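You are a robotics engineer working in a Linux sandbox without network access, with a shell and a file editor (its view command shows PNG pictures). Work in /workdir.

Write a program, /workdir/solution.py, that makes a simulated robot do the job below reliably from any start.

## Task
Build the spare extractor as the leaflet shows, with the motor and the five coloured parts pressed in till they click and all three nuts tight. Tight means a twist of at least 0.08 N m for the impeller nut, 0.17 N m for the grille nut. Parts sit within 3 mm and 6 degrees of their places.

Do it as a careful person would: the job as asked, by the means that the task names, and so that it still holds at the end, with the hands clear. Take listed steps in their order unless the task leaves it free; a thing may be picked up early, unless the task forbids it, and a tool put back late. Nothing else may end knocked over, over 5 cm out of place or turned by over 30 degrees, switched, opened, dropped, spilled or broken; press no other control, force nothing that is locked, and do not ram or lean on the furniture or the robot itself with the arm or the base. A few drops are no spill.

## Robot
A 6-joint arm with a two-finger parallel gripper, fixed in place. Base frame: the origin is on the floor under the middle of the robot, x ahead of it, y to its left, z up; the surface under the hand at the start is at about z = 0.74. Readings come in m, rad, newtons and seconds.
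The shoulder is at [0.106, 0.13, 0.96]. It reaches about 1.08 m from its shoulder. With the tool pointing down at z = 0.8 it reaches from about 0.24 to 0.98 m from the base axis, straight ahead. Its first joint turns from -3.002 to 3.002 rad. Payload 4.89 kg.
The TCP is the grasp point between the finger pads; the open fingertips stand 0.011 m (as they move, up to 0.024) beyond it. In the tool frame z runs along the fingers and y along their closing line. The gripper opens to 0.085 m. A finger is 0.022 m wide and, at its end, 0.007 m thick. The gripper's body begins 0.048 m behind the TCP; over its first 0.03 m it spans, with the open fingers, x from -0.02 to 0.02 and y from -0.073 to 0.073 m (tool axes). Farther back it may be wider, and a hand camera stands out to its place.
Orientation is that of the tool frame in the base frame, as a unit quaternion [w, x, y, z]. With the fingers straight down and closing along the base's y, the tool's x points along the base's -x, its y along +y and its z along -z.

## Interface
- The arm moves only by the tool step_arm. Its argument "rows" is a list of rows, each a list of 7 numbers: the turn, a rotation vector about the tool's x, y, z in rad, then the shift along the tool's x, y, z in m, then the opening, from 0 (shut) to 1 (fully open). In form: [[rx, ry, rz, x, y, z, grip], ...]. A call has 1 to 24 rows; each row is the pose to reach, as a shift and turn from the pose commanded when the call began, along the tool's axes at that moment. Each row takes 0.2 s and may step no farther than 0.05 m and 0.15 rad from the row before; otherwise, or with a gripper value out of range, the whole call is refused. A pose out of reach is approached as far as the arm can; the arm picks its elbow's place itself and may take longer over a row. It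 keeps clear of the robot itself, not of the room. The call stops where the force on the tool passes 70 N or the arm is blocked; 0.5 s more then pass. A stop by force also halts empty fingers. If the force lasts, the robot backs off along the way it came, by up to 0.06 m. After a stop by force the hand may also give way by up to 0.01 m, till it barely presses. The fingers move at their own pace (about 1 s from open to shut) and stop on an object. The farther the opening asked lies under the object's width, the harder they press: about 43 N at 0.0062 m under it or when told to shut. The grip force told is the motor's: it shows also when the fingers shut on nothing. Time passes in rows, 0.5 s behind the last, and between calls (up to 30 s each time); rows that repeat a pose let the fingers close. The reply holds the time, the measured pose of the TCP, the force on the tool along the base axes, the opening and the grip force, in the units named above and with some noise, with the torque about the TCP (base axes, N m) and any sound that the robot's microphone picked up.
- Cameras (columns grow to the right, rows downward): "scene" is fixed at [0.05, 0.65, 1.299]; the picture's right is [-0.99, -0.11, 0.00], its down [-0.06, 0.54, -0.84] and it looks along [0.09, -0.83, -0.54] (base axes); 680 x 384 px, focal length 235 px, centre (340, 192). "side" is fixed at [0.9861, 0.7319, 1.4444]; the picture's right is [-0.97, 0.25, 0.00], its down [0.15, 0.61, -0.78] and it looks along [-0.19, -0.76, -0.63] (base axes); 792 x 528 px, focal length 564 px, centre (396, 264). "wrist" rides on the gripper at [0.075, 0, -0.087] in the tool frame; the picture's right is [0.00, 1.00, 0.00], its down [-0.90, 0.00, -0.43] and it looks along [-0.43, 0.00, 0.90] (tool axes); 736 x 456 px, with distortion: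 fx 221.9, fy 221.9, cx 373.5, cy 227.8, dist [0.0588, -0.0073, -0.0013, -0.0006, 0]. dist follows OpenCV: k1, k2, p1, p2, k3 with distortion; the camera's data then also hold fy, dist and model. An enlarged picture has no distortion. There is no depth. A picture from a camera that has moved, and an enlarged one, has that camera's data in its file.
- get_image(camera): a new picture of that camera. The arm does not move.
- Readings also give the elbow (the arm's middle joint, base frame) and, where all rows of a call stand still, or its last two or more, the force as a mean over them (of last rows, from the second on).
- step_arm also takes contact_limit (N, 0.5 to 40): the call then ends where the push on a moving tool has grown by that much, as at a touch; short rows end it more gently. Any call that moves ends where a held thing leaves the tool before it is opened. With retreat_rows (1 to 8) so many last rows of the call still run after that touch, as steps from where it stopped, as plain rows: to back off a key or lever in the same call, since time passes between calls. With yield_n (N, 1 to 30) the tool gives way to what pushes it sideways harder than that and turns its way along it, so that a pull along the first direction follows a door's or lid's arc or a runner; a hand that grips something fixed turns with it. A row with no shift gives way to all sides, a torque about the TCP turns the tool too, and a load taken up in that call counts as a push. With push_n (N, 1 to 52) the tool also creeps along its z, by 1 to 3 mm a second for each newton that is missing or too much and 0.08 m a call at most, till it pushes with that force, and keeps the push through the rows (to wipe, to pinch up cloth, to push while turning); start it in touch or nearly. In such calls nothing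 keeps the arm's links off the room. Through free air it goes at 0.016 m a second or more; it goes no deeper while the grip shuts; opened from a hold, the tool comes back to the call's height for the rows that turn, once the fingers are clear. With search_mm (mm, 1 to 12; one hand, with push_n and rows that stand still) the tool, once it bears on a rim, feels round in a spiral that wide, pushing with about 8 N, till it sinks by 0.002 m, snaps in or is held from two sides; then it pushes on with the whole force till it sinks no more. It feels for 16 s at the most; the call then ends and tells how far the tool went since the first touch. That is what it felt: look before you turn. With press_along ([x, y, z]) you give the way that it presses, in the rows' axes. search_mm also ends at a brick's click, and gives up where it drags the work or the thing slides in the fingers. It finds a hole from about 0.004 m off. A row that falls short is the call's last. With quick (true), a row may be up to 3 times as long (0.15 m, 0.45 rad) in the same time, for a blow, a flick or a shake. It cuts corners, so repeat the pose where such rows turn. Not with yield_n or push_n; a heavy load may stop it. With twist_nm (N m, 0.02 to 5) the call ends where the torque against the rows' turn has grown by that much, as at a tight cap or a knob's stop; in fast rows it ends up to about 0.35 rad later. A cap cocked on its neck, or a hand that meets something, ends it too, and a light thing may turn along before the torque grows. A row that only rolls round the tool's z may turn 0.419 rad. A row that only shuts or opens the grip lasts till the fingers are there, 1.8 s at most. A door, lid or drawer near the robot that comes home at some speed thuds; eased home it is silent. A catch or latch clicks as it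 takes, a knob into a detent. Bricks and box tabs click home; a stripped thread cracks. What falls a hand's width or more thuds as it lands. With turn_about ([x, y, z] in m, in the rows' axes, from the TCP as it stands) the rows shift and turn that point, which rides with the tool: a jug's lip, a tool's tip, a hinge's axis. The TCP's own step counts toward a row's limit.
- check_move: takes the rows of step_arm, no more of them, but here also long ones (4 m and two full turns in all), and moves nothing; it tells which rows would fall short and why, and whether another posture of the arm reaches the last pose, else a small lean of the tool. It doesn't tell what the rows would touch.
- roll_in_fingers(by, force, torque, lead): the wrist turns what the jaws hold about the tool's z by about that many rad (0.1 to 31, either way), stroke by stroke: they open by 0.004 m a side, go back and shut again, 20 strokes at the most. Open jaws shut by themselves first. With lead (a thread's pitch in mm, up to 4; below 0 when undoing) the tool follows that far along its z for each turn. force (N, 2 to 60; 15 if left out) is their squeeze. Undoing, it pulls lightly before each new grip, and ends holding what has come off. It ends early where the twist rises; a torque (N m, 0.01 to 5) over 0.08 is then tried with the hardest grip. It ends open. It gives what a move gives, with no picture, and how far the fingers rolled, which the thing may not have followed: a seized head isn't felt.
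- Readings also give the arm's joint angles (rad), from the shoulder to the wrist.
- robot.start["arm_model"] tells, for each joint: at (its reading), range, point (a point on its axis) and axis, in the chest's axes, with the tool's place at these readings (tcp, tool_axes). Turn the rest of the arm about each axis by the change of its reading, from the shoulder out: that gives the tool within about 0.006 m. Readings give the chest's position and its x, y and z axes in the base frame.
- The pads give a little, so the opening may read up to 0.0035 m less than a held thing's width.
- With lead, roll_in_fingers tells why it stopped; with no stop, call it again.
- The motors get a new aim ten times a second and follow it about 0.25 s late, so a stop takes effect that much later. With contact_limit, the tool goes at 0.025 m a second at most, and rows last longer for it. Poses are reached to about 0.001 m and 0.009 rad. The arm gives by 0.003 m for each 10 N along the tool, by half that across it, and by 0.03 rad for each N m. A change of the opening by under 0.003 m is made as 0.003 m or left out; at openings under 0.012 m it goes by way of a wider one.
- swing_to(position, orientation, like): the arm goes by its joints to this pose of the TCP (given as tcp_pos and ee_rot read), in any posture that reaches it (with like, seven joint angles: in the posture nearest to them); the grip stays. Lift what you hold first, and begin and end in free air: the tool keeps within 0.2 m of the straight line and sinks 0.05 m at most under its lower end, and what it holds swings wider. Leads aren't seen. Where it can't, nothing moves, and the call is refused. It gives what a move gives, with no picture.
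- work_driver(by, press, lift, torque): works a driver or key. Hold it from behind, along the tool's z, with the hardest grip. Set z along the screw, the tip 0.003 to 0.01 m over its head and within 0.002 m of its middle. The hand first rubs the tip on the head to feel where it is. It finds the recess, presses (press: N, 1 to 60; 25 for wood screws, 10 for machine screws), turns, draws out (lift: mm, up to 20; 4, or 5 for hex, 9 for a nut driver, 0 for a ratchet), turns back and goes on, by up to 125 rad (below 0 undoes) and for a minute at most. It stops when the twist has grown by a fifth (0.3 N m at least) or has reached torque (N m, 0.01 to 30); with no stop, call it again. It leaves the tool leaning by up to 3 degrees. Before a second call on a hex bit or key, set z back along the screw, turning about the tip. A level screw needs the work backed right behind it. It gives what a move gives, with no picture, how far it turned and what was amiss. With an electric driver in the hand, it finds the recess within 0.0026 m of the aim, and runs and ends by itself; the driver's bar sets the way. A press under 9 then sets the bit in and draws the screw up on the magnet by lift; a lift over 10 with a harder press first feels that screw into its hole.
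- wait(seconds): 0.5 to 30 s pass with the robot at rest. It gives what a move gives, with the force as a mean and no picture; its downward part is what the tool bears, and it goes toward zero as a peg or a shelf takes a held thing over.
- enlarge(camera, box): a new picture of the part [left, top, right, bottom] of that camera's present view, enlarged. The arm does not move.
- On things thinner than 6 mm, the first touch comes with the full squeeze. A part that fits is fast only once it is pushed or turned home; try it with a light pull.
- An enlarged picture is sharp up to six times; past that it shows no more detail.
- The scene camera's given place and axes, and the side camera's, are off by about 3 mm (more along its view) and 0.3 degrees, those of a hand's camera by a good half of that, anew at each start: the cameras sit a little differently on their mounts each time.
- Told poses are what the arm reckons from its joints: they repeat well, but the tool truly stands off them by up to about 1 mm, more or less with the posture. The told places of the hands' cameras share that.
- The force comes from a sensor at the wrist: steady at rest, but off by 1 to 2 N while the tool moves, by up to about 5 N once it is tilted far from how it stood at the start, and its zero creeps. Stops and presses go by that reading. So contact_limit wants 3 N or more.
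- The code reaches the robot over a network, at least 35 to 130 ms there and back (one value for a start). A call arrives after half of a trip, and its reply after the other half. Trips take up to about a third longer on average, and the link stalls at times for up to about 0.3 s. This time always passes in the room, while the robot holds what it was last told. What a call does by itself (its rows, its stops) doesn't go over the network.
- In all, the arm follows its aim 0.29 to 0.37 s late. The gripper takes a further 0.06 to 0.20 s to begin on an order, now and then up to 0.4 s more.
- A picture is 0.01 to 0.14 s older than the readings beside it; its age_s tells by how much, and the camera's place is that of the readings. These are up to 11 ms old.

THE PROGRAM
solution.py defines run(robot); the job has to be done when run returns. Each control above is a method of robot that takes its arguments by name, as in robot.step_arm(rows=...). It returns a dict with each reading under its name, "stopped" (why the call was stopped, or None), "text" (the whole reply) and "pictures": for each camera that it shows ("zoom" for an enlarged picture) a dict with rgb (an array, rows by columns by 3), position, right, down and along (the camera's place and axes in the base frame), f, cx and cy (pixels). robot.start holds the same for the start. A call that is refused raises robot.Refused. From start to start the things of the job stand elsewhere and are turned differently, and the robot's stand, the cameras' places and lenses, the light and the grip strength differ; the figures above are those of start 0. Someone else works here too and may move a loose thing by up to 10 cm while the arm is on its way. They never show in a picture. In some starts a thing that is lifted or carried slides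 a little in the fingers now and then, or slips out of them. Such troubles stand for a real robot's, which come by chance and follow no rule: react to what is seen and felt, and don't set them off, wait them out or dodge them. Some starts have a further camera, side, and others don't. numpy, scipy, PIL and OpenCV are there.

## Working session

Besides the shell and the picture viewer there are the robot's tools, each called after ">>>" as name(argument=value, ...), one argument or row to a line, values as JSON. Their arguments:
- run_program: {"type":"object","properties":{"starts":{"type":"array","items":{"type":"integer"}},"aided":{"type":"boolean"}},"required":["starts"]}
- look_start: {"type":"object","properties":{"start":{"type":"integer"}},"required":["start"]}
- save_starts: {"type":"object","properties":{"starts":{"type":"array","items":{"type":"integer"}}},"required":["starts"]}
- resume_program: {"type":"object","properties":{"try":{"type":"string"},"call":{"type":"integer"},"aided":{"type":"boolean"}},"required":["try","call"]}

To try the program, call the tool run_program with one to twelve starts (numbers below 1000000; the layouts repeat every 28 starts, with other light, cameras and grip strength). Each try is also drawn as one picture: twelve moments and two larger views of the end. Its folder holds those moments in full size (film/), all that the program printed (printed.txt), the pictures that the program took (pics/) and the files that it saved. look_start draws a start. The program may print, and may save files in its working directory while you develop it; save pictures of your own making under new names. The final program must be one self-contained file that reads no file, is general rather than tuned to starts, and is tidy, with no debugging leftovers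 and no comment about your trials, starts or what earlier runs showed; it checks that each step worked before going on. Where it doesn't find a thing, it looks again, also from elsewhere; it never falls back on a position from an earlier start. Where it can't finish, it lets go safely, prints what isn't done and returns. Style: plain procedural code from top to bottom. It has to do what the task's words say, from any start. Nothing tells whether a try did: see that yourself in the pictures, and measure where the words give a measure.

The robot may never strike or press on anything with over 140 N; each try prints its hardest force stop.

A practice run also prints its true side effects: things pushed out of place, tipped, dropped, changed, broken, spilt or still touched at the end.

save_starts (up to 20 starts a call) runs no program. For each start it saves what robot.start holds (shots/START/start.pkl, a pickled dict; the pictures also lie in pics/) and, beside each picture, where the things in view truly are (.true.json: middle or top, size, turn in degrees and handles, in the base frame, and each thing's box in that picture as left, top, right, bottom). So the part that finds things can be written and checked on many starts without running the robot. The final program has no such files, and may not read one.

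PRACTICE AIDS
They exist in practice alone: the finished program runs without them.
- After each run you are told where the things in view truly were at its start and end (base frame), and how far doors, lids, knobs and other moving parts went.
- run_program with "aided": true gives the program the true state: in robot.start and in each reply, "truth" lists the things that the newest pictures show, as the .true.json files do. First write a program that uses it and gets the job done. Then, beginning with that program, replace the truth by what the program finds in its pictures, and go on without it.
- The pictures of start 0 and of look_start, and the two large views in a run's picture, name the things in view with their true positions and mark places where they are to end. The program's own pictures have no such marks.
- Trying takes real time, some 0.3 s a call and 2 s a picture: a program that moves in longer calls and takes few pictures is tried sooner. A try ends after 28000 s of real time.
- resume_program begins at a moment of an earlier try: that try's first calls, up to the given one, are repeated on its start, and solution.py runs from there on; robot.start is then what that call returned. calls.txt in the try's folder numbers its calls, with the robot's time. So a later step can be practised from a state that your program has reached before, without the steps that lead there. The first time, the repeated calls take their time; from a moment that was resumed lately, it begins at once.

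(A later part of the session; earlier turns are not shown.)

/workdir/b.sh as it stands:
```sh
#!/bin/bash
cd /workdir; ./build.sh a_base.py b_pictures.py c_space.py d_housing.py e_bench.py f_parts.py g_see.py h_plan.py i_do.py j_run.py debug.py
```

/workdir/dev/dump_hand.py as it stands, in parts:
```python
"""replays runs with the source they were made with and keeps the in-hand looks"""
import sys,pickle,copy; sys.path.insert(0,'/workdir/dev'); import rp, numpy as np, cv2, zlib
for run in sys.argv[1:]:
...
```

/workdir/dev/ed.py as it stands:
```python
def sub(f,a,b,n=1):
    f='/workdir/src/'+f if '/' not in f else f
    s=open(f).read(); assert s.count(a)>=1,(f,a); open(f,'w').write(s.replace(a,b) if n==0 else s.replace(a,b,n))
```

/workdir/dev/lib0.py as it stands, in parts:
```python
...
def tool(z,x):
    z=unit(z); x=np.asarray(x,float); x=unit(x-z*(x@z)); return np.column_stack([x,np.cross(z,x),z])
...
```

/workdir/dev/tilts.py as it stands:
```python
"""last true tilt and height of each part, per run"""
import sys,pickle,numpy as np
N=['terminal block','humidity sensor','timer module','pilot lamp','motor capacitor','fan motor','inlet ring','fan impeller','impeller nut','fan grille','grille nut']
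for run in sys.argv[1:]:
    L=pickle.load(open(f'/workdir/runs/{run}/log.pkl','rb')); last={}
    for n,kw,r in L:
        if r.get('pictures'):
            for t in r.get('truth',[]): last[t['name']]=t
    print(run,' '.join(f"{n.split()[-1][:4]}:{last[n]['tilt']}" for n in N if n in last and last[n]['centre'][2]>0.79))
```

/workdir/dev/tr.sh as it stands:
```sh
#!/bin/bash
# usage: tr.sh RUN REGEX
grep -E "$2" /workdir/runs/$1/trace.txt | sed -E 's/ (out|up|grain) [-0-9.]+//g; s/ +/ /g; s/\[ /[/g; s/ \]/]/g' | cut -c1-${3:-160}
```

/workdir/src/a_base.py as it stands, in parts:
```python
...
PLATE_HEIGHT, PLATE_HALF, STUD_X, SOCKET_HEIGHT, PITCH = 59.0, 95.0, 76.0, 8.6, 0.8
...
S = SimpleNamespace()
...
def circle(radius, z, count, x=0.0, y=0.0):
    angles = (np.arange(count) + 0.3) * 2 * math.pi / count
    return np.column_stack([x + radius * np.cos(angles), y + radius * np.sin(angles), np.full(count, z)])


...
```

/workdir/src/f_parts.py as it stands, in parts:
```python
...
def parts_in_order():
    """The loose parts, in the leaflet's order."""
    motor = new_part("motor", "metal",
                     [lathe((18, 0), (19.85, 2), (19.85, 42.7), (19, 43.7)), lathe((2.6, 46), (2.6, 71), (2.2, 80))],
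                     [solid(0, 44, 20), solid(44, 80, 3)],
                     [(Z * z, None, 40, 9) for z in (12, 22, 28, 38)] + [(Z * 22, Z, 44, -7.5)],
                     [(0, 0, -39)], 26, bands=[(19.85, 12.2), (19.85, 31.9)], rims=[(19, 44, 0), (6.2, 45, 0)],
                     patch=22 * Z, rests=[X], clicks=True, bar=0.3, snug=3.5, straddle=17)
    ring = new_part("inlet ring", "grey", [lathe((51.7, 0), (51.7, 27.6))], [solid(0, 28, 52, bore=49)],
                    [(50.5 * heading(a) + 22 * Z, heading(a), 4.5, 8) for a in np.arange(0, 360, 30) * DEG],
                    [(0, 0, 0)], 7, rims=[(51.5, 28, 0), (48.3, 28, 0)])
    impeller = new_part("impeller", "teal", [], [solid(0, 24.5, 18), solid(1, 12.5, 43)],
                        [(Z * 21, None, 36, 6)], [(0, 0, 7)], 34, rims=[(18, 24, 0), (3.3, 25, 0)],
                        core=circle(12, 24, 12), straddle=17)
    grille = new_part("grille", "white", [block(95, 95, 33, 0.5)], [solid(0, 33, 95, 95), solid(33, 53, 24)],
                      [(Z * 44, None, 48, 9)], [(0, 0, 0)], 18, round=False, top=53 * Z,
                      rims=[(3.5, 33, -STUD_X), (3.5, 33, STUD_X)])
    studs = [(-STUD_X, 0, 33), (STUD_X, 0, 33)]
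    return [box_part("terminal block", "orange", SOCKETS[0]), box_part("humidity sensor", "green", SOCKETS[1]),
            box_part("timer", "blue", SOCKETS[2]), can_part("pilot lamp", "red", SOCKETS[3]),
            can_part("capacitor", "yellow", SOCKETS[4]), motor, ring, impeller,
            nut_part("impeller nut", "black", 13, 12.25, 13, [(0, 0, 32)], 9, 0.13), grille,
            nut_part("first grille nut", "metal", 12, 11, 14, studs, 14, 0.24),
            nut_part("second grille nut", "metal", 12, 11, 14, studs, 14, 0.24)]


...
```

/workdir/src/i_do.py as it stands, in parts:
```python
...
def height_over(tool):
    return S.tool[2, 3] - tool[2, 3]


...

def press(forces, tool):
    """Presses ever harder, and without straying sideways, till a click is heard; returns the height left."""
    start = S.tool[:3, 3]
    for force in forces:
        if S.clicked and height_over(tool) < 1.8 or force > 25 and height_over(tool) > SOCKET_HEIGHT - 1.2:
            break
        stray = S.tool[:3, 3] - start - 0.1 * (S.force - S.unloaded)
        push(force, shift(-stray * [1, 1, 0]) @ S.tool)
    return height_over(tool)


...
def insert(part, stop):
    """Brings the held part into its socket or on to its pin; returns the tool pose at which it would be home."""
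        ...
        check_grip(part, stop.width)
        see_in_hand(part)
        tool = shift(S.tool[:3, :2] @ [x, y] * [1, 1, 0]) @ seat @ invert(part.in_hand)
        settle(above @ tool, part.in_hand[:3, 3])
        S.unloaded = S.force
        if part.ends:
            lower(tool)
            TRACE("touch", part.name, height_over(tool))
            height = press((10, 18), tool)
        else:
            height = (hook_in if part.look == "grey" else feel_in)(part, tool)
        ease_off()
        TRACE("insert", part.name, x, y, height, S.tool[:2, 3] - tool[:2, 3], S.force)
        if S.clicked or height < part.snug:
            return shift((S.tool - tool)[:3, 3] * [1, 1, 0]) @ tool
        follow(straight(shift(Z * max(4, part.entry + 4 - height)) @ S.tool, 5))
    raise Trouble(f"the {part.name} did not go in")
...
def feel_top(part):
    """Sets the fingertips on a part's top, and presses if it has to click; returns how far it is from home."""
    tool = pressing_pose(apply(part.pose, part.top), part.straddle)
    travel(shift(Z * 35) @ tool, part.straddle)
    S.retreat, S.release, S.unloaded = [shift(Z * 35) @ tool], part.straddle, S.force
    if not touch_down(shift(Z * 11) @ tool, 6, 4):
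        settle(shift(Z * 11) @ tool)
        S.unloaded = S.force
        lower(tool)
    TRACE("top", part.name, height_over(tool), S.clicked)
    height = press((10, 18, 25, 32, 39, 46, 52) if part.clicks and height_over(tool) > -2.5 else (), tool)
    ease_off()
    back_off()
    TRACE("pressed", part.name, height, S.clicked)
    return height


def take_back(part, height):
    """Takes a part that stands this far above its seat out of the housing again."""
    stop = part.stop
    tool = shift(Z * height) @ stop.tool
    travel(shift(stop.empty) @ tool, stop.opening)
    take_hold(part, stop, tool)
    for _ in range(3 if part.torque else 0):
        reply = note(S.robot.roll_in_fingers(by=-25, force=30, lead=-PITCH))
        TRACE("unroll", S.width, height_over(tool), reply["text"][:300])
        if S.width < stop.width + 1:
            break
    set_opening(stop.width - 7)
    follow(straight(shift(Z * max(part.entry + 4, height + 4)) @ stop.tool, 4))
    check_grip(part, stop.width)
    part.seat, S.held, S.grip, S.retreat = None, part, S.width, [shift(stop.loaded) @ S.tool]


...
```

```bash
cd /workdir; dev/tr.sh 026_start3 "^[0-9]+ (insert|feel|touch|top|pressed|TROUBLE|hook|EXP|unroll|roll|STOPPED)" 170; python3 dev/tilts.py 026_start3
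```

```text
25 touch motor 1.46
25 insert motor 0 0 1.46 [0.5 -0.46] [-0.8 0.2 -1.8]
32 top motor 1.15 False
41 pressed motor -0.45 True
65 hook1 3.86 [-0.6 0.5 0.2]
66 hook2 0.29 [-1.7 -0.6 -0.7]
67 hook3 -0.24 [-0.6 0.2 0.3]
70 EXP 0 0 -0.07 [-0.27 0.61] [0.4 -0.1 0.1] 1 0.81
73 hook1 3.66 [-1.2 0.1 0.7]
74 hook2 -0.47 [-1. -0.4 -0.3]
75 hook3 -0.34 [-1.2 0.3 0.6]
78 EXP 1 0 -0.37 [0.23 -0.09] [0.4 0.1 -0.3] 0 0.81
81 hook1 2.96 [-0.6 0.2 -0.7]
82 hook2 0.32 [-0.1 -0.5 -0.6]
83 hook3 -0.34 [-0.7 -2.2 4.4]
88 EXP -1 0 -0.17 [-0.87 0.81] [0.4 -0.7 0.4] 0 0.81
91 hook1 3.86 [-0.9 0.1 -0.2]
92 hook2 -0.91 [-0.6 -0.3 -0.3]
93 hook3 -0.34 [-1.7 0.1 4.1]
96 EXP 0 1 -0.27 [-0.17 0.31] [0. 0. 0.6] 0 0.81
99 hook1 3.06 [-0.7 0.7 -0.5]
100 hook2 0.89 [-1.6 -1.7 -0.9]
101 hook3 -0.44 [-4.2 -2.6 4.]
106 EXP 0 -1 -0.07 [-0.47 0.31] [-0.1 0. 0.3] 1 0.81
109 hook1 3.06 [-0.6 0.6 -0.8]
110 hook2 -1.00 [-1.2 -0.5 -0.6]
111 hook3 -0.44 [-1.1 -0.8 -0.2]
114 EXP 0.80 0.80 -0.47 [0.63 0.11] [-0.4 -0.4 0.4] 0 0.81
117 hook1 3.46 [-0.5 0. -0.6]
118 hook2 1.20 [-0.8 -0.2 -0.5]
119 hook3 -0.34 [-1.1 -2.3 4.2]
124 EXP -0.80 -0.80 -0.37 [-0.07 0.31] [0.3 0.2 0.6] 0 0.81
127 hook1 3.76 [-0.7 0.3 -0.3]
128 hook2 0.26 [-1.2 -0.5 -0.7]
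129 hook3 -0.24 [-1.6 0.7 4.]
132 EXP 0 0 -0.67 [0.13 0.21] [-0.1 0.1 0.] 0 0.81
135 hook1 2.86 [-1.1 0.5 -0.8]
136 hook2 -0.07 [-1.1 0. -0.7]
137 hook3 -0.44 [-2. 0.8 4.3]
140 insert inlet ring 0 0 -0.47 [0.03 0.01] [-0.9 0.9 0.1]
145 top inlet ring -0.13 False
146 pressed inlet ring -0.13 False
169 touch impeller 23.21
170 STOPPED stopped in row 6: it sank and bears again, or is held from two sides; the commanded pose is now the measured one
172 feel impeller 8.81 [-0.41 0.26] [0.32 0.2 -0.05] [-0.7 0.5 0.7]
173 STOPPED stopped in row 6: it sank and bears again, or is held from two sides; the commanded pose is now the measured one
175 feel impeller 4.21 [-0.41 0.16] [0.37 -0.05 0.06] [-1.3 0.3 0.5]
176 STOPPED stopped in row 6: it sank and bears again, or is held from two sides; the commanded pose is now the measured one
178 feel impeller 2.51 [-0.61 0.16] [0.09 0.25 -0.05] [-0.9 0.1 0.2]
179 STOPPED stopped in row 6: it sank and bears again, or is held from two sides; the commanded pose is now the measured one
181 feel impeller 2.21 [-0.51 0.16] [-0.1 -0.05 -0.06] [-0.4 0. 0.2]
181 insert impeller 0 0 2.21 [-0.51 0.16] [-0.4 0. 0.2]
184 touch impeller 21.40
185 STOPPED stopped in row 6: it sank and bears again, or is held from two sides; the commanded pose is now the measured one
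187 feel impeller 10.20 [0. -0.34] [0.12 -0.15 -0.05] [0. 0.2 0.5]
188 STOPPED stopped in row 6: it sank and bears again, or is held from two sides; the commanded pose is now the measured one
190 feel impeller 8.40 [-0.7 0.16] [-0.05 0.12 0.08] [-0.5 0.3 0.4]
191 STOPPED stopped in row 6: it sank and bears again, or is held from two sides; the commanded pose is now the measured one
193 feel impeller 0.70 [0. 0.16] [-0.05 0.12 0.08] [-1.3 0.3 0.3]
193 insert impeller 0 0 0.70 [0. 0.16] [-1.3 0.3 0.3]
199 top impeller 1.24 False
200 pressed impeller 1.24 False
209 TROUBLE test
245 touch impeller 0.41
245 insert impeller 0 0 0.41 [-0.42 -0.2] [-1.3 0.5 0.5]
253 top impeller 0.25 False
254 pressed impeller 0.25 False
275 touch impeller nut 5.55
275 insert impeller nut 0 0 5.55 [0.08 -0.31] [-1.3 -0.2 0.4]
276 roll impeller nut 18.50 3.19 [0.2 0. 3.85] None
279 roll impeller nut 18.50 0.84 [0.4 -0.2 1.55] None
282 STOPPED the twist at the wrist rose to the torque asked for
282 roll impeller nut 0.52 0.77 [0. 0.2 1.25] the twist at the wrist rose to the torque asked for
284 STOPPED the twist at the wrist rose to the torque asked for
284 roll impeller nut 0.02 0.77 [0. 0.1 1.35] the twist at the wrist rose to the torque asked for
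292 top impeller nut 0.08 False
293 pressed impeller nut 0.08 False
301 unroll 37.90 2.17 time_s: 1554.9
302 unroll 37.90 3.97 time_s: 1618.0
303 STOPPED it has come off its thread and is still held
303 unroll 25.20 11.47 time_s: 1680.0
305 TROUBLE test
338 touch impeller nut 5.37
338 insert impeller nut 0 0 5.37 [0.06 0.04] [-1.1 1.2 0.2]
339 roll impeller nut 18.33 3.04 [0.3 -0.3 3.67] None
344 roll impeller nut 18.33 0.71 [-0.8 -0.2 1.67] None
349 STOPPED the twist at the wrist rose to the torque asked for
349 roll impeller nut 0.70 0.62 [0.3 -0.1 0.37] the twist at the wrist rose to the torque asked for
351 STOPPED the twist at the wrist rose to the torque asked for
351 roll impeller nut 0.02 0.62 [0.1 -0.1 0.57] the twist at the wrist rose to the torque asked for
359 top impeller nut 0.01 False
360 pressed impeller nut 0.01 False
380 touch grille 0.54
380 insert grille 0 0 0.54 [-0.27 0.28] [-0.7 1. 0.2]
387 top grille -0.30 False
388 pressed grille -0.30 False
408 touch first grille nut 4.81
408 insert first grille nut 0 0 4.81 [0.02 -0.16] [-0.8 -0.5 0.6]
409 roll first grille nut 18.50 2.45 [0.2 -0.6 2.91] None
413 roll first grille nut 18.50 0.30 [1.4 -0.4 1.11] None
416 STOPPED the twist at the wrist rose to the torque asked for
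416 roll first grille nut 0.52 0.30 [0.4 -0.2 0.61] the twist at the wrist rose to the torque asked for
420 STOPPED the twist at the wrist rose to the torque asked for
420 roll first grille nut 0.02 0.30 [0. 0.2 0.11] the twist at the wrist rose to the torque asked for
428 top first grille nut -0.26 False
429 pressed first grille nut -0.26 False
449 touch second grille nut 5.65
449 insert second grille nut 0 0 5.65 [-0.29 -0.1] [-1.2 0.6 0.2]
450 roll second grille nut 18.33 3.31 [0. -0.6 3.35] None
455 roll second grille nut 18.33 0.98 [0.4 -0.4 1.35] None
457 STOPPED the twist at the wrist rose to the torque asked for
457 roll second grille nut 1.41 0.80 [-0.1 -0.4 0.95] the twist at the wrist rose to the torque asked for
462 STOPPED the twist at the wrist rose to the torque asked for
462 roll second grille nut 0.02 0.80 [-0.5 0.3 0.15] the twist at the wrist rose to the torque asked for
469 top second grille nut -0.16 False
470 pressed second grille nut -0.16 False
026_start3 bloc:0 sens:1 modu:1 lamp:0 capa:1 moto:0 ring:0 impe:0 nut:0 gril:0 nut:0
```

```bash
cd /workdir; python3 - <<'E'
import sys; sys.path.insert(0,'/workdir/dev')
from ed import sub
sub('i_do.py','''def press(forces, tool):
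    """Presses ever harder, and without straying sideways, till a click is heard; returns the height left."""
    start = S.tool[:3, 3]
    for force in forces:
        if S.clicked and height_over(tool) < 1.8 or force > 25 and height_over(tool) > SOCKET_HEIGHT - 1.2:
            break
''','''def press(part, forces, tool):
    """Presses ever harder, and without straying sideways, till a part is home; returns the height left."""
    start = S.tool[:3, 3]
    for force in forces:
        home = (S.clicked and height_over(tool) < 1.8) if part.clicks else height_over(tool) < 0.8
        if home or (force > 25 and height_over(tool) > SOCKET_HEIGHT - 1.2):
            break
''')
sub('i_do.py','height = press((10, 18), tool)','height = press(part, (10, 18), tool)')
sub('i_do.py','''    height = press((10, 18, 25, 32, 39, 46, 52) if part.clicks and height_over(tool) > -2.5 else (), tool)
''','''    forces = (10, 18, 25, 32, 39, 46, 52) if part.clicks else () if part.torque else (10, 18)
    height = press(part, forces if height_over(tool) > -2.5 else (), tool)
''')
sub('i_do.py','Sets the fingertips on a part\'s top, and presses if it has to click;','Sets the fingertips on a part\'s top and presses it down;')
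sub('i_do.py','range(3 if part.torque else 0)','range(5 if part.torque else 0)')
sub('f_parts.py','core=circle(12, 24, 12), straddle=17)','core=circle(12, 24, 12), snug=4.5, straddle=17)')
E
./b.sh
```

```text
1798 /workdir/solution.py
```

>>> run_program(
  starts=[0,2,4,6,33,36],
  aided=true,
)

```text
start 0: the program ran to its end; ended at 1767 s after 733 calls; force stops 0; side effects: none; picture: runs/027_start0/film.png
truly, at the start (base frame, m): inlet ring middle [0.569, -0.433, 0.754], turned -34.0 degrees; fan impeller middle [0.784, -0.367, 0.752], turned -121.0 degrees; fan grille middle [1.033, 0.13, 0.766], turned -173.0 degrees; timer module middle [0.548, -0.267, 0.751], turned 18.0 degrees; humidity sensor middle [0.456, -0.256, 0.749], turned 76.0 degrees; terminal block middle [0.424, -0.371, 0.748], turned 82.0 degrees; motor capacitor middle [0.75, -0.022, 0.75], turned -153.0 degrees; pilot lamp middle [0.813, 0.07, 0.747], turned 94.0 degrees; fan motor middle [0.694, -0.224, 0.76], turned 50.0 degrees; impeller nut middle [0.558, -0.182, 0.746], turned -45.0 degrees; grille nut middle [0.658, -0.101, 0.747], turned -101.0 degrees; grille nut middle [0.907, 0.002, 0.747], turned -106.0 degrees
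truly, at the end (base frame, m): inlet ring middle [0.835, -0.127, 0.813], turned -1.0 degrees; fan impeller middle [0.834, -0.129, 0.819], turned -111.0 degrees; fan grille middle [0.834, -0.127, 0.825], turned -135.0 degrees; timer module middle [0.832, -0.031, 0.812], turned 45.0 degrees; humidity sensor middle [0.737, -0.126, 0.813], turned 45.0 degrees; terminal block middle [0.931, -0.133, 0.813], turned 45.0 degrees; motor capacitor middle [0.834, -0.223, 0.813], turned 112.0 degrees; pilot lamp middle [0.781, -0.074, 0.813], turned -151.0 degrees; fan motor middle [0.834, -0.127, 0.8], turned -147.0 degrees; impeller nut middle [0.834, -0.127, 0.838], turned -37.0 degrees; grille nut middle [0.888, -0.074, 0.839], turned -96.0 degrees; grille nut middle [0.781, -0.181, 0.839], turned -162.0 degrees; extractor fan leaflet middle [1.13, -0.252, 0.873], turned -134.0 degrees
The extractor is built.
calls 734 pictures 142 robot time 1767.4 cpu 50

start 2: the program ran to its end; ended at 2568 s after 1160 calls; force stops 1, the hardest at 70 N; side effects: none; picture: runs/027_start2/film.png
truly, at the start (base frame, m): inlet ring middle [0.478, -0.535, 0.754], turned -140.0 degrees; fan impeller middle [0.669, -0.35, 0.752], turned 80.0 degrees; fan grille middle [1.029, -0.021, 0.766], turned -63.0 degrees; timer module middle [0.639, -0.173, 0.751], turned -109.0 degrees; humidity sensor middle [0.541, -0.437, 0.749], turned 132.0 degrees; terminal block middle [0.58, -0.285, 0.748], turned 88.0 degrees; motor capacitor middle [0.73, -0.112, 0.75], turned -94.0 degrees; pilot lamp middle [0.868, 0.078, 0.747], turned -138.0 degrees; fan motor middle [0.578, -0.132, 0.76], turned 124.0 degrees; impeller nut middle [0.864, -0.105, 0.746], turned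 -65.0 degrees; grille nut middle [0.659, -0.08, 0.747], turned -14.0 degrees; grille nut middle [0.747, -0.037, 0.747], turned -97.0 degrees
truly, at the end (base frame, m): inlet ring middle [0.799, -0.234, 0.813], turned -133.0 degrees; fan impeller middle [0.799, -0.232, 0.819], turned 93.0 degrees; fan grille middle [0.8, -0.233, 0.825], turned -135.0 degrees; timer module middle [0.796, -0.137, 0.813], turned 45.0 degrees; humidity sensor middle [0.701, -0.232, 0.812], turned 45.0 degrees; terminal block middle [0.895, -0.239, 0.812], turned -135.0 degrees; motor capacitor middle [0.799, -0.33, 0.813], turned 114.0 degrees; pilot lamp middle [0.746, -0.18, 0.813], turned -147.0 degrees; fan motor middle [0.799, -0.233, 0.8], turned 102.0 degrees; impeller nut middle [0.799, -0.233, 0.838], turned -116.0 degrees; grille nut middle [0.745, -0.287, 0.839], turned -53.0 degrees; grille nut middle [0.853, -0.18, 0.839], turned -104.0 degrees; extractor fan leaflet middle [0.895, -0.468, 0.873], turned -130.0 degrees
the arm was stopped: stopped in row 12: the held thing left the tool; the commanded pose is now the measured one
the inlet ring did not go in
the arm was stopped: stopped in row 6: the held thing left the tool; the commanded pose is now the measured one
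the arm was stopped: stopped in row 7: the held thing left the tool; the commanded pose is now the measured one
the impeller did not go home
the impeller did not go home
The extractor is built.
calls 1161 pictures 192 robot time 2568.1 cpu 56

start 4: the program ran to its end; ended at 190 s after 101 calls; force stops 0; side effects: none; picture: runs/027_start4/film.png
truly, at the start (base frame, m): inlet ring middle [0.686, -0.673, 0.754], turned -27.0 degrees; fan impeller middle [0.754, -0.399, 0.752], turned 113.0 degrees; fan grille middle [1.063, -0.076, 0.766], turned -133.0 degrees; timer module middle [0.647, -0.185, 0.751], turned 89.0 degrees; humidity sensor middle [0.612, -0.398, 0.749], turned 108.0 degrees; terminal block middle [0.55, -0.456, 0.748], turned -37.0 degrees; motor capacitor middle [0.865, 0.043, 0.75], turned 116.0 degrees; pilot lamp middle [1.019, 0.09, 0.747], turned 103.0 degrees; fan motor middle [0.552, -0.322, 0.76], turned 125.0 degrees; impeller nut middle [0.53, -0.575, 0.746], turned -78.0 degrees; grille nut middle [0.723, -0.175, 0.747], turned 144.0 degrees; grille nut middle [0.974, 0.058, 0.747], turned 147.0 degrees
truly, at the end (base frame, m): inlet ring middle [0.686, -0.673, 0.754], turned -27.0 degrees; fan impeller middle [0.754, -0.399, 0.752], turned 113.0 degrees; fan grille middle [1.063, -0.076, 0.766], turned -133.0 degrees; timer module middle [0.647, -0.185, 0.751], turned 89.0 degrees; humidity sensor middle [0.612, -0.398, 0.749], turned 108.0 degrees; terminal block middle [0.499, -0.46, 0.748], turned -98.0 degrees; motor capacitor middle [0.865, 0.043, 0.75], turned 116.0 degrees; pilot lamp middle [1.019, 0.09, 0.747], turned 103.0 degrees; fan motor middle [0.552, -0.322, 0.76], turned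 125.0 degrees; impeller nut middle [0.53, -0.575, 0.746], turned -78.0 degrees; grille nut middle [0.723, -0.175, 0.747], turned 144.0 degrees; grille nut middle [0.974, 0.058, 0.747], turned 147.0 degrees
no clear way was found
no clear way was found
no clear way was found
no clear way was found
no clear way was found
no clear way was found
the terminal block could not be built in
Not done: terminal block, humidity sensor, timer, pilot lamp, capacitor, motor, inlet ring, impeller, impeller nut, grille, first grille nut, second grille nut
calls 102 pictures 48 robot time 190.2 cpu 32

start 6: the program ran to its end; ended at 1919 s after 757 calls; force stops 1, the hardest at 70 N; side effects: none; picture: runs/027_start6/film.png
truly, at the start (base frame, m): inlet ring middle [0.608, -0.525, 0.754], turned -36.0 degrees; fan impeller middle [0.642, -0.336, 0.752], turned -142.0 degrees; fan grille middle [1.074, 0.067, 0.766], turned 98.0 degrees; timer module middle [0.556, -0.266, 0.751], turned 86.0 degrees; humidity sensor middle [0.822, 0.095, 0.749], turned 123.0 degrees; terminal block middle [0.724, -0.421, 0.748], turned 27.0 degrees; motor capacitor middle [0.849, 0.007, 0.75], turned 113.0 degrees; pilot lamp middle [0.887, 0.167, 0.747], turned -119.0 degrees; fan motor middle [0.742, -0.264, 0.76], turned -95.0 degrees; impeller nut middle [0.686, -0.194, 0.746], turned 114.0 degrees; grille nut middle [0.732, -0.066, 0.747], turned -12.0 degrees; grille nut middle [0.79, -0.052, 0.747], turned 78.0 degrees
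truly, at the end (base frame, m): inlet ring middle [0.869, -0.163, 0.813], turned 3.0 degrees; fan impeller middle [0.869, -0.164, 0.819], turned -119.0 degrees; fan grille middle [0.87, -0.163, 0.825], turned 45.0 degrees; timer module middle [0.867, -0.066, 0.812], turned 45.0 degrees; humidity sensor middle [0.772, -0.161, 0.813], turned 46.0 degrees; terminal block middle [0.966, -0.168, 0.813], turned 45.0 degrees; motor capacitor middle [0.87, -0.259, 0.812], turned 113.0 degrees; pilot lamp middle [0.817, -0.11, 0.813], turned 130.0 degrees; fan motor middle [0.87, -0.163, 0.8], turned 99.0 degrees; impeller nut middle [0.87, -0.163, 0.838], turned 118.0 degrees; grille nut middle [0.816, -0.216, 0.839], turned -45.0 degrees; grille nut middle [0.923, -0.109, 0.839], turned 85.0 degrees; extractor fan leaflet middle [0.985, -0.426, 0.873], turned -127.0 degrees
The extractor is built.
calls 758 pictures 155 robot time 1919.3 cpu 47

start 33: the program ran to its end; ended at 1242 s after 615 calls; force stops 0; side effects: none; picture: runs/027_start33/film.png
truly, at the start (base frame, m): inlet ring middle [0.581, -0.565, 0.754], turned -112.0 degrees; fan impeller middle [0.706, -0.633, 0.752], turned -144.0 degrees; fan grille middle [1.117, -0.158, 0.766], turned -44.0 degrees; timer module middle [0.599, -0.404, 0.751], turned 13.0 degrees; humidity sensor middle [0.624, -0.455, 0.749], turned -146.0 degrees; terminal block middle [0.666, -0.379, 0.748], turned 124.0 degrees; motor capacitor middle [0.962, -0.047, 0.75], turned 15.0 degrees; pilot lamp middle [0.862, 0.001, 0.747], turned 45.0 degrees; fan motor middle [0.76, -0.441, 0.76], turned -75.0 degrees; impeller nut middle [0.572, -0.347, 0.746], turned 5.0 degrees; grille nut middle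 [0.829, -0.133, 0.747], turned 73.0 degrees; grille nut middle [0.669, -0.502, 0.747], turned -46.0 degrees
truly, at the end (base frame, m): inlet ring middle [0.87, -0.304, 0.813], turned -79.0 degrees; fan impeller middle [0.869, -0.305, 0.819], turned -116.0 degrees; fan grille middle [1.117, -0.158, 0.766], turned -44.0 degrees; timer module middle [0.867, -0.208, 0.813], turned 45.0 degrees; humidity sensor middle [0.772, -0.303, 0.813], turned 45.0 degrees; terminal block middle [0.966, -0.31, 0.812], turned -135.0 degrees; motor capacitor middle [0.87, -0.4, 0.813], turned 111.0 degrees; pilot lamp middle [0.817, -0.251, 0.813], turned 119.0 degrees; fan motor middle [0.87, -0.304, 0.8], turned 95.0 degrees; impeller nut middle [0.87, -0.304, 0.838], turned 24.0 degrees; grille nut middle [0.829, -0.133, 0.747], turned 73.0 degrees; grille nut middle [0.669, -0.502, 0.747], turned -46.0 degrees
there is no room to take the grille
there is no room to take the grille
there is no room to take the grille
there is no room to take the grille
there is no room to take the grille
there is no room to take the grille
the grille could not be built in
Not done: grille, first grille nut, second grille nut
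calls 616 pictures 132 robot time 1241.7 cpu 43

start 36: the program ran to its end; ended at 1917 s after 791 calls; force stops 0; side effects: none; picture: runs/027_start36/film.png
truly, at the start (base frame, m): inlet ring middle [0.478, -0.304, 0.754], turned -54.0 degrees; fan impeller middle [0.748, -0.481, 0.752], turned -15.0 degrees; fan grille middle [1.035, 0.047, 0.766], turned 60.0 degrees; timer module middle [0.615, -0.355, 0.751], turned -71.0 degrees; humidity sensor middle [0.81, -0.277, 0.749], turned 40.0 degrees; terminal block middle [0.614, -0.12, 0.748], turned -52.0 degrees; motor capacitor middle [1.046, 0.249, 0.75], turned -46.0 degrees; pilot lamp middle [0.721, -0.057, 0.747], turned 157.0 degrees; fan motor middle [0.679, -0.254, 0.76], turned 156.0 degrees; impeller nut middle [0.921, -0.314, 0.746], turned 50.0 degrees; grille nut middle [0.922, 0.145, 0.747], turned -175.0 degrees; grille nut middle [0.752, -0.012, 0.747], turned 4.0 degrees
truly, at the end (base frame, m): inlet ring middle [0.835, -0.127, 0.813], turned -22.0 degrees; fan impeller middle [0.836, -0.127, 0.819], turned 9.0 degrees; fan grille middle [0.835, -0.127, 0.825], turned -135.0 degrees; timer module middle [0.832, -0.031, 0.813], turned 45.0 degrees; humidity sensor middle [0.737, -0.126, 0.813], turned 45.0 degrees; terminal block middle [0.931, -0.133, 0.813], turned 45.0 degrees; motor capacitor middle [0.834, -0.224, 0.813], turned 88.0 degrees; pilot lamp middle [0.781, -0.074, 0.813], turned 114.0 degrees; fan motor middle [0.834, -0.127, 0.8], turned 125.0 degrees; impeller nut middle [0.834, -0.127, 0.838], turned 59.0 degrees; grille nut middle [0.888, -0.074, 0.839], turned 168.0 degrees; grille nut middle [0.781, -0.181, 0.839], turned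 -18.0 degrees; extractor fan leaflet middle [1.104, -0.331, 0.873], turned -135.0 degrees
the timer is not between the fingers
The extractor is built.
calls 792 pictures 157 robot time 1916.6 cpu 52
```

```bash
cd /workdir; python3 dev/tilts.py 027_start0 027_start2 027_start6 027_start33 027_start36; dev/tr.sh 027_start4 "^[0-9]+ (move|TROUBLE|setdown|grip)" 170; echo; dev/tr.sh 027_start2 "^[0-9]+ (insert|feel|top|pressed|TROUBLE|hook|setdown|HEARD)|SLID|TIPPED" 130 | sed -n '14,200p' | grep -v -E "nut|hook[12]" | head -120
```

```text
027_start0 bloc:0 sens:0 modu:0 lamp:0 capa:0 moto:0 ring:0 impe:0 nut:0 gril:0 nut:0
027_start2 bloc:0 sens:0 modu:0 lamp:0 capa:0 moto:0 ring:0 impe:0 nut:0 gril:0 nut:0
027_start6 bloc:0 sens:0 modu:0 lamp:0 capa:0 moto:0 ring:0 impe:0 nut:0 gril:0 nut:0
027_start33 bloc:0 sens:0 modu:0 lamp:0 capa:0 moto:0 ring:0 impe:0 nut:0
027_start36 bloc:0 sens:0 modu:0 lamp:0 capa:0 moto:0 ring:0 impe:0 nut:0 gril:0 nut:0
60 move terminal block 1.40 -1.00 27 41 None [0. 0. 32.] [0. 0. 32.]
71 grip terminal block 26.80 27 [-0.1 0.2 -0.3]
80 setdown terminal block -0.14
85 move terminal block 1.40 -0.71 40.00 54.00 None [-15.65 16.83 51.07] [-15.59 16.88 51.07]
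85 TROUBLE no clear way was found
88 move terminal block 1.40 -0.71 40.00 54.00 None [-14.53 15.63 47.42] [-15.59 16.88 51.07]
88 TROUBLE no clear way was found
91 move terminal block 1.40 -0.71 40.00 54.00 None [-14.53 15.63 47.42] [-15.59 16.88 51.07]
91 TROUBLE no clear way was found
94 move terminal block 1.40 -0.71 40.00 54.00 None [-15.64 16.84 51.07] [-15.59 16.88 51.07]
94 TROUBLE no clear way was found
97 move terminal block 1.40 -0.71 40.00 54.00 None [-15.65 16.83 51.07] [-15.59 16.88 51.07]
97 TROUBLE no clear way was found
100 move terminal block 1.40 -0.71 40.00 54.00 None [-15.65 16.83 51.07] [-15.59 16.88 51.07]
100 TROUBLE no clear way was found

249 setdown timer -0.16
272 setdown timer -0.05
300 insert timer 0 0 4.33 [0.17 0.38] [-0.4 0.7 4.3]
306 top timer 4.30 False
309 HEARD : snap
313 pressed timer 0.10 True
332 setdown pilot lamp 0.25
356 setdown pilot lamp -0.26
380 insert pilot lamp 0 0 0.33 [-0.16 0.14] [-0.3 -0.5 1.6]
385 top pilot lamp 1.43 False
388 HEARD : snap
392 pressed pilot lamp -0.07 True
416 setdown capacitor -0.53
443 setdown capacitor -0.24
469 HEARD : snap
471 insert capacitor 0 0 0.13 [-0.4 0.11] [-0.4 0.3 4.6]
479 top capacitor 0.10 True
480 pressed capacitor 0.10 True
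502 setdown motor -0.01
527 feel motor 2.00 [-0.11 -0.01] [-0.06 -0.03 0.05] [-1. 0.6 1.2]
527 insert motor 0 0 2.00 [-0.11 -0.01] [-1. 0.6 1.2]
534 top motor 1.47 False
539 HEARD : snap
544 pressed motor 0.27 True
568 hook3 12.39 [-0.3 0.4 0.6]
570 insert inlet ring 0 0 12.79 [-0.5 0.84] [-0.2 0.5 0.5]
579 hook3 12.49 [-0.2 0.3 1.]
585 insert inlet ring 0 0 6.19 [1.2 -0.66] [-0.8 0.8 0.6]
594 hook3 6.09 [2.5 0. 0.4]
600 insert inlet ring 1.20 0 7.09 [-0.86 0.74] [5.4 -2.1 0.2]
609 hook3 6.70 [0. 0.3 0.2]
612 insert inlet ring -1.20 0 7.90 [-0.28 -0.6] [-0.5 0. 1.3]
619 hook3 6.60 [-0.2 0.4 1.]
621 insert inlet ring 0 1.20 7.80 [-0.91 -1.68] [-0.7 0.7 0.5]
629 hook3 6.41 [-0.5 0.3 -0.3]
631 insert inlet ring 0 -1.20 7.58 [0.72 0.49] [-0.3 0.9 1.3]
639 hook3 6.09 [0.5 1.2 0.]
641 insert inlet ring 2.50 0 7.06 [-0.28 -0.91] [-0.1 1. 1.4]
650 hook3 6.32 [-0.1 1.1 0.3]
652 insert inlet ring -2.50 0 7.12 [-0.47 0.76] [0.2 -0.2 1.8]
653 TROUBLE the inlet ring did not go in
662 setdown inlet ring 5.61
679 TROUBLE the arm was stopped: stopped in row 6: the held thing left the tool; the commanded pose is now the measured one
697 HEARD : thud
697 TROUBLE the arm was stopped: stopped in row 7: the held thing left the tool; the commanded pose is now the measured one
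724 hook3 -0.17 [0.1 0.5 0.6]
726 insert inlet ring 0 0 0.13 [-0.68 -1.27] [-1.6 -0.3 1.2]
731 top inlet ring -0.17 False
732 pressed inlet ring -0.17 False
755 feel impeller 12.49 [-0.19 -0.48] [-0.08 -0.14 -0.21] [-1.2 -0.1 0.7]
758 feel impeller 12.09 [-1.09 -0.38] [-0.17 -0.01 0.13] [-0.6 -0.2 1.]
758 insert impeller 0 0 12.09 [-1.09 -0.38] [-0.6 -0.2 1.]
766 feel impeller 11.23 [1.36 -0.86] [-0.28 0.15 -0.1] [-0.6 0. 0.2]
769 feel impeller 9.33 [0.86 -0.36] [0.06 0.08 0.01] [-0.4 -0.8 -0.1]
772 feel impeller 8.93 [0.26 -0.56] [-0.05 0.1 0.02] [0.1 0.5 0.4]
772 insert impeller 0 0 8.93 [0.26 -0.56] [0.1 0.5 0.4]
782 feel impeller 21.43 [1.38 -0.77] [0.01 -0.18 0.01] [-0.5 -0.1 0.3]
785 feel impeller 3.93 [2.18 -1.17] [0.06 0.05 0.01] [-0.3 0.2 0.5]
785 insert impeller 1.20 0 3.93 [2.18 -1.17] [-0.3 0.2 0.5]
793 top impeller 6.48 False
798 pressed impeller 4.68 False
807 TROUBLE the impeller did not go home
816 setdown impeller 0.73
846 feel impeller 15.88 [0.15 -0.24] [-0. -0.01 0.04] [0.1 -0.3 0.3]
849 feel impeller 13.78 [0.75 -0.64] [-0.14 -0.1 0.15] [-1.1 0.5 -0.4]
852 feel impeller 13.18 [-0.55 -0.44] [0.2 -0.18 0.04] [-0.1 0.2 0.2]
852 insert impeller 0 0 13.18 [-0.55 -0.44] [-0.1 0.2 0.2]
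861 feel impeller 4.47 [-0.84 -0.24] [-0.18 -0.09 0.29] [-0.3 0.8 -0.1]
861 insert impeller 0 0 4.47 [-0.84 -0.24] [-0.3 0.8 -0.1]
867 top impeller 5.95 False
873 pressed impeller 3.85 False
882 TROUBLE the impeller did not go home
888 setdown impeller 1.41
913 feel impeller 6.35 [-0.42 -0.06] [0.04 0.17 -0.11] [-0.4 -0.6 0.3]
916 feel impeller 5.85 [-1.12 -0.06] [-0.1 0.09 -0.12] [-0.7 0.9 0.]
916 insert impeller 0 0 5.85 [-1.12 -0.06] [-0.7 0.9 0.]
926 feel impeller 9.64 [0.07 -0.12] [0.15 -0.11 -0.12] [-0.6 0.3 0.2]
929 feel impeller 8.74 [-0.73 0.18] [-0.11 0.2 -0.12] [-0.7 0. 0.]
929 insert impeller 0 0 8.74 [-0.73 0.18] [-0.7 0. 0.]
938 feel impeller 9.72 [1.12 -0.72] [-0.11 -0.28 -0.13] [-0.1 0.2 0.5]
941 feel impeller 9.12 [0.42 -0.72] [-0.13 0.08 -0.13] [-0.2 0.1 0.6]
941 insert impeller 1.20 0 9.12 [0.42 -0.72] [-0.2 0.1 0.6]
950 feel impeller 22.99 [-1.04 -0.34] [0.19 -0.03 -0.13] [-0.1 0.9 0.4]
953 feel impeller 14.99 [-0.34 0.26] [-0. 0.14 -0.13] [-0.3 0.7 0.3]
956 feel impeller 12.99 [-1.74 0.36] [-0.4 0.02 -0.13] [0.2 0.1 0.2]
959 feel impeller 11.99 [-2.24 0.86] [-0.43 -0.09 0.09] [-0.7 0.2 0.]
959 insert impeller -1.20 0 11.99 [-2.24 0.86] [-0.7 0.2 0.]
969 feel impeller 22.36 [-1.11 -0.63] [-0.16 0.18 0.08] [-0.2 -0.3 0.7]
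972 feel impeller 17.16 [-0.81 -1.83] [-0.1 0.4 -0.03] [-0.2 0.6 -0.3]
975 feel impeller 10.86 [-0.31 -1.03] [0.21 -0.16 -0.03] [-1.2 0.2 0.3]
978 feel impeller 9.96 [-0.91 -1.33] [-0.04 -0.21 -0.14] [0.1 -0.4 0.4]
978 insert impeller 0 1.20 9.96 [-0.91 -1.33] [0.1 -0.4 0.4]
987 feel impeller -0.91 [1.2 0.92] [-0.04 0.15 0.07] [-2.5 0.5 3.5]
987 insert impeller 0 -1.20 -0.91 [1.2 0.92] [-2.5 0.5 3.5]
995 top impeller 0.68 False
996 pressed impeller 0.68 False
1069 insert grille 0 0 0.57 [0.79 0.07] [-1.6 1.2 0.6]
1076 top grille 0.00 False
1077 pressed grille 0.00 False
```

```bash
cd /workdir; for r in 0 6 33 36; do dev/tr.sh 027_start$r "^[0-9]+ (insert|feel|touch|top|pressed) impeller [-0-9]" 130; echo; done; dev/tr.sh 027_start2 "^[0-9]+ (inhand|hover) (inlet|impeller q)" 170 | head -30; cat dev/where.py; python3 dev/where.py 027_start2 'fan impeller' 735 1000
```

```text
564 touch impeller 23.49
567 feel impeller 15.69 [-0.65 -0.26] [-0.28 0.13 0.11] [0.7 -0.9 -0.5]
570 feel impeller 0.49 [-0.55 -0.36] [-0.03 0.21 -0.] [-0.2 -0.3 0.]
570 insert impeller 0 0 0.49 [-0.55 -0.36] [-0.2 -0.3 0.]
578 top impeller 0.61 False
579 pressed impeller 0.61 False

598 touch impeller 0.30
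598 insert impeller 0 0 0.30 [-0.46 -0.13] [0. -0.2 -1.1]
603 top impeller 0.49 False
604 pressed impeller 0.49 False

543 touch impeller 23.78
546 feel impeller 18.18 [0. 0.5] [0.37 -0.22 0.14] [0.1 -1. 0.3]
549 feel impeller 9.88 [-0.8 -0.3] [-0.19 0.31 0.14] [0. -0.8 0.]
552 feel impeller 0.78 [-0.6 -0.1] [0.23 -0.29 0.03] [0.3 -0.4 0.4]
552 insert impeller 0 0 0.78 [-0.6 -0.1] [0.3 -0.4 0.4]
557 top impeller 0.53 False
558 pressed impeller 0.53 False

621 touch impeller 21.65
624 feel impeller 9.75 [0.22 0.01] [0.14 -0.11 -0.25] [-1.1 -0.8 0.1]
627 feel impeller 0.15 [0.42 -0.19] [-0.12 -0.29 -0.25] [-1.8 0.3 5.7]
629 insert impeller 0 0 0.15 [0.42 -0.19] [-0.6 -0.2 2.3]
637 top impeller 0.36 False
638 pressed impeller 0.36 False

550 hover inlet ring q 0.63 sup 0.84 like 0.76 seen 0.81 err [-0.26 -0.3 -0.32] [-0.22 -0.24 0.]
557 inhand inlet ring q 0.25 sup 0.28 like 0.90 seen 0.68 err [1.36 -0.02 -6.43] [1.39 -1.58 0.56] 497 261 400 firm
561 inhand inlet ring q 0.18 sup 0.22 like 0.94 seen 0.71 err [-0.22 -0.21 -5.52] [0.61 -0.63 0.49] 524 496 495 firm
572 inhand inlet ring q 0.19 sup 0.23 like 0.92 seen 0.71 err [-1.16 -0.94 -5.57] [0.53 0.04 0.5] 535 487 487 firm
587 inhand inlet ring q 0.15 sup 0.22 like 0.92 seen 0.68 err [-1.46 -0.64 -6.2] [0.32 0.28 0.07] 562 519 515 firm
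602 inhand inlet ring q 0.14 sup 0.33 like 0.86 seen 0.68 err [0.26 -0.1 -4.7] [-0.47 -1.32 -0.05] 457 465 482 firm
614 inhand inlet ring q 0.30 sup 0.40 like 0.92 seen 0.68 err [0.52 -0.03 -4.1] [1.19 0. 0.35] 410 427 406 firm
623 inhand inlet ring q 0.30 sup 0.39 like 0.91 seen 0.71 err [0.77 -0.5 -3.71] [0.12 0.38 0.09] 414 411 456 firm
633 inhand inlet ring q 0.30 sup 0.39 like 0.91 seen 0.71 err [1.1 -0.46 -3.44] [0.07 0.05 0.02] 417 353 305 firm
643 inhand inlet ring q 0.18 sup 0.43 like 0.88 seen 0.69 err [1.14 -0.72 -2.98] [-0.32 -0.31 0.08] 393 383 391 firm
657 inhand inlet ring q 0.26 sup 0.36 like 0.74 seen 0.69 err [1.22 -0.91 -3.84] [-0.01 -0.26 0.47] 454 367 372 firm
673 hover inlet ring q 0.77 sup 0.83 like 0.93 seen 0.82 err [0.42 -0.95 -0.05] [0.44 -0.35 -0.]
689 hover inlet ring q 0.76 sup 0.81 like 0.94 seen 0.82 err [0.61 -0.54 0.02] [-0.15 -0.02 -0.]
708 hover inlet ring q 0.58 sup 0.79 like 0.73 seen 0.82 err [0.27 -0.16 -0.33] [-0.29 0.37 0.]
715 inhand inlet ring q 0.69 sup 0.81 like 1.00 seen 0.71 err [-0.07 -0.03 0.09] [-0.05 -0.9 -0.18] 156 149 148 firm
719 inhand inlet ring q 0.67 sup 0.75 like 1.00 seen 0.69 err [-0.17 -0.33 -0.27] [-0.28 -0.31 0.04] 192 317 310 firm
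737 hover impeller q 0.95 sup 0.95 like 1.00 seen 1.00 err [0.16 1.18 -0.44] [-0.05 -0.33 0.]
746 inhand impeller q 0.86 sup 0.92 like 0.93 seen 1.00 err [-0.39 1.14 0.17] [-0.51 -0.2 -0.] 34 36 37 firm
750 inhand impeller q 0.86 sup 0.92 like 0.94 seen 1.00 err [-0.35 0.73 0.09] [0.26 -0.28 0.02] 34 33 33 firm
760 inhand impeller q 0.81 sup 0.82 like 0.98 seen 1.00 err [0.31 1.09 0.94] [-0.19 0.55 -0.05] 66 55 42 firm
774 inhand impeller q 0.86 sup 0.92 like 0.93 seen 1.00 err [-1.06 1.66 1.85] [-0.46 -0.39 -0.01] 36 36 32 firm
810 inhand impeller q 0.88 sup 0.88 like 1.00 seen 1.00 err [0.88 1.21 -0.1] [1.52 -0.04 0.06] 39 46 44 firm
826 hover impeller q 0.93 sup 0.93 like 1.00 seen 1.00 err [0.42 1.09 -0.38] [0.13 -0.39 0.]
835 inhand impeller q 0.86 sup 0.88 like 0.97 seen 1.00 err [0. 0.53 -0.65] [1.6 -0.04 0.08] 41 41 43 firm
839 inhand impeller q 0.87 sup 0.89 like 0.98 seen 1.00 err [0.42 1.16 -0.34] [-0.42 -0.33 0.] 39 37 41 firm
854 inhand impeller q 0.91 sup 0.93 like 0.99 seen 1.00 err [0.4 1.58 -0.04] [-0.22 -0.08 0.01] 31 30 30 firm
885 inhand impeller q 0.83 sup 0.83 like 1.00 seen 1.00 err [0.99 0.44 -1.28] [-0.01 -0.13 0.05] 54 42 38 firm
895 hover impeller q 0.90 sup 0.90 like 1.00 seen 1.00 err [0.33 0.47 -0.37] [0.03 0.01 -0.]
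903 inhand impeller q 0.89 sup 0.90 like 0.99 seen 1.00 err [0.31 1.6 0.2] [-0.1 -0.13 0.02] 38 40 39 firm
907 inhand impeller q 0.89 sup 0.91 like 0.98 seen 1.00 err [0.78 1.54 -0.08] [0.26 -0.46 0.03] 32 32 33 firm
"""usage: where.py RUN NAME a b -> true place of a part (housing-free, mm) at each picture where it changed"""
import sys,pickle,numpy as np
L=pickle.load(open(f'/workdir/runs/{sys.argv[1]}/log.pkl','rb')); last=None
for c,(n,kw,r) in enumerate(L):
    if int(sys.argv[3])<=c<=int(sys.argv[4]) and r.get('pictures'):
        v=[(t['centre'],t['tilt'],round(t['yaw'])) for t in r.get('truth',[]) if t['name']==sys.argv[2]]
        if v and v!=last: print(c,*v); last=v
735 ([0.669, -0.35, 0.752], 0, 80)
746 ([0.799, -0.233, 0.889], 0, 101)
749 ([0.799, -0.232, 0.864], 0, 102)
760 ([0.799, -0.232, 0.857], 3, 103)
774 ([0.798, -0.232, 0.858], 2, 110)
810 ([0.599, -0.378, 0.785], 1, 79)
820 ([0.601, -0.379, 0.752], 0, 79)
835 ([0.797, -0.232, 0.888], 0, 98)
838 ([0.799, -0.233, 0.864], 1, 98)
854 ([0.799, -0.232, 0.856], 0, 101)
885 ([0.601, -0.379, 0.784], 0, 78)
892 ([0.601, -0.38, 0.752], 0, 77)
903 ([0.799, -0.232, 0.889], 0, 90)
906 ([0.799, -0.232, 0.864], 0, 90)
918 ([0.799, -0.232, 0.857], 0, 90)
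931 ([0.799, -0.232, 0.856], 1, 90)
943 ([0.798, -0.232, 0.856], 1, 90)
961 ([0.798, -0.232, 0.857], 2, 92)
980 ([0.799, -0.232, 0.857], 0, 93)
998 ([0.799, -0.232, 0.819], 0, 93)
```

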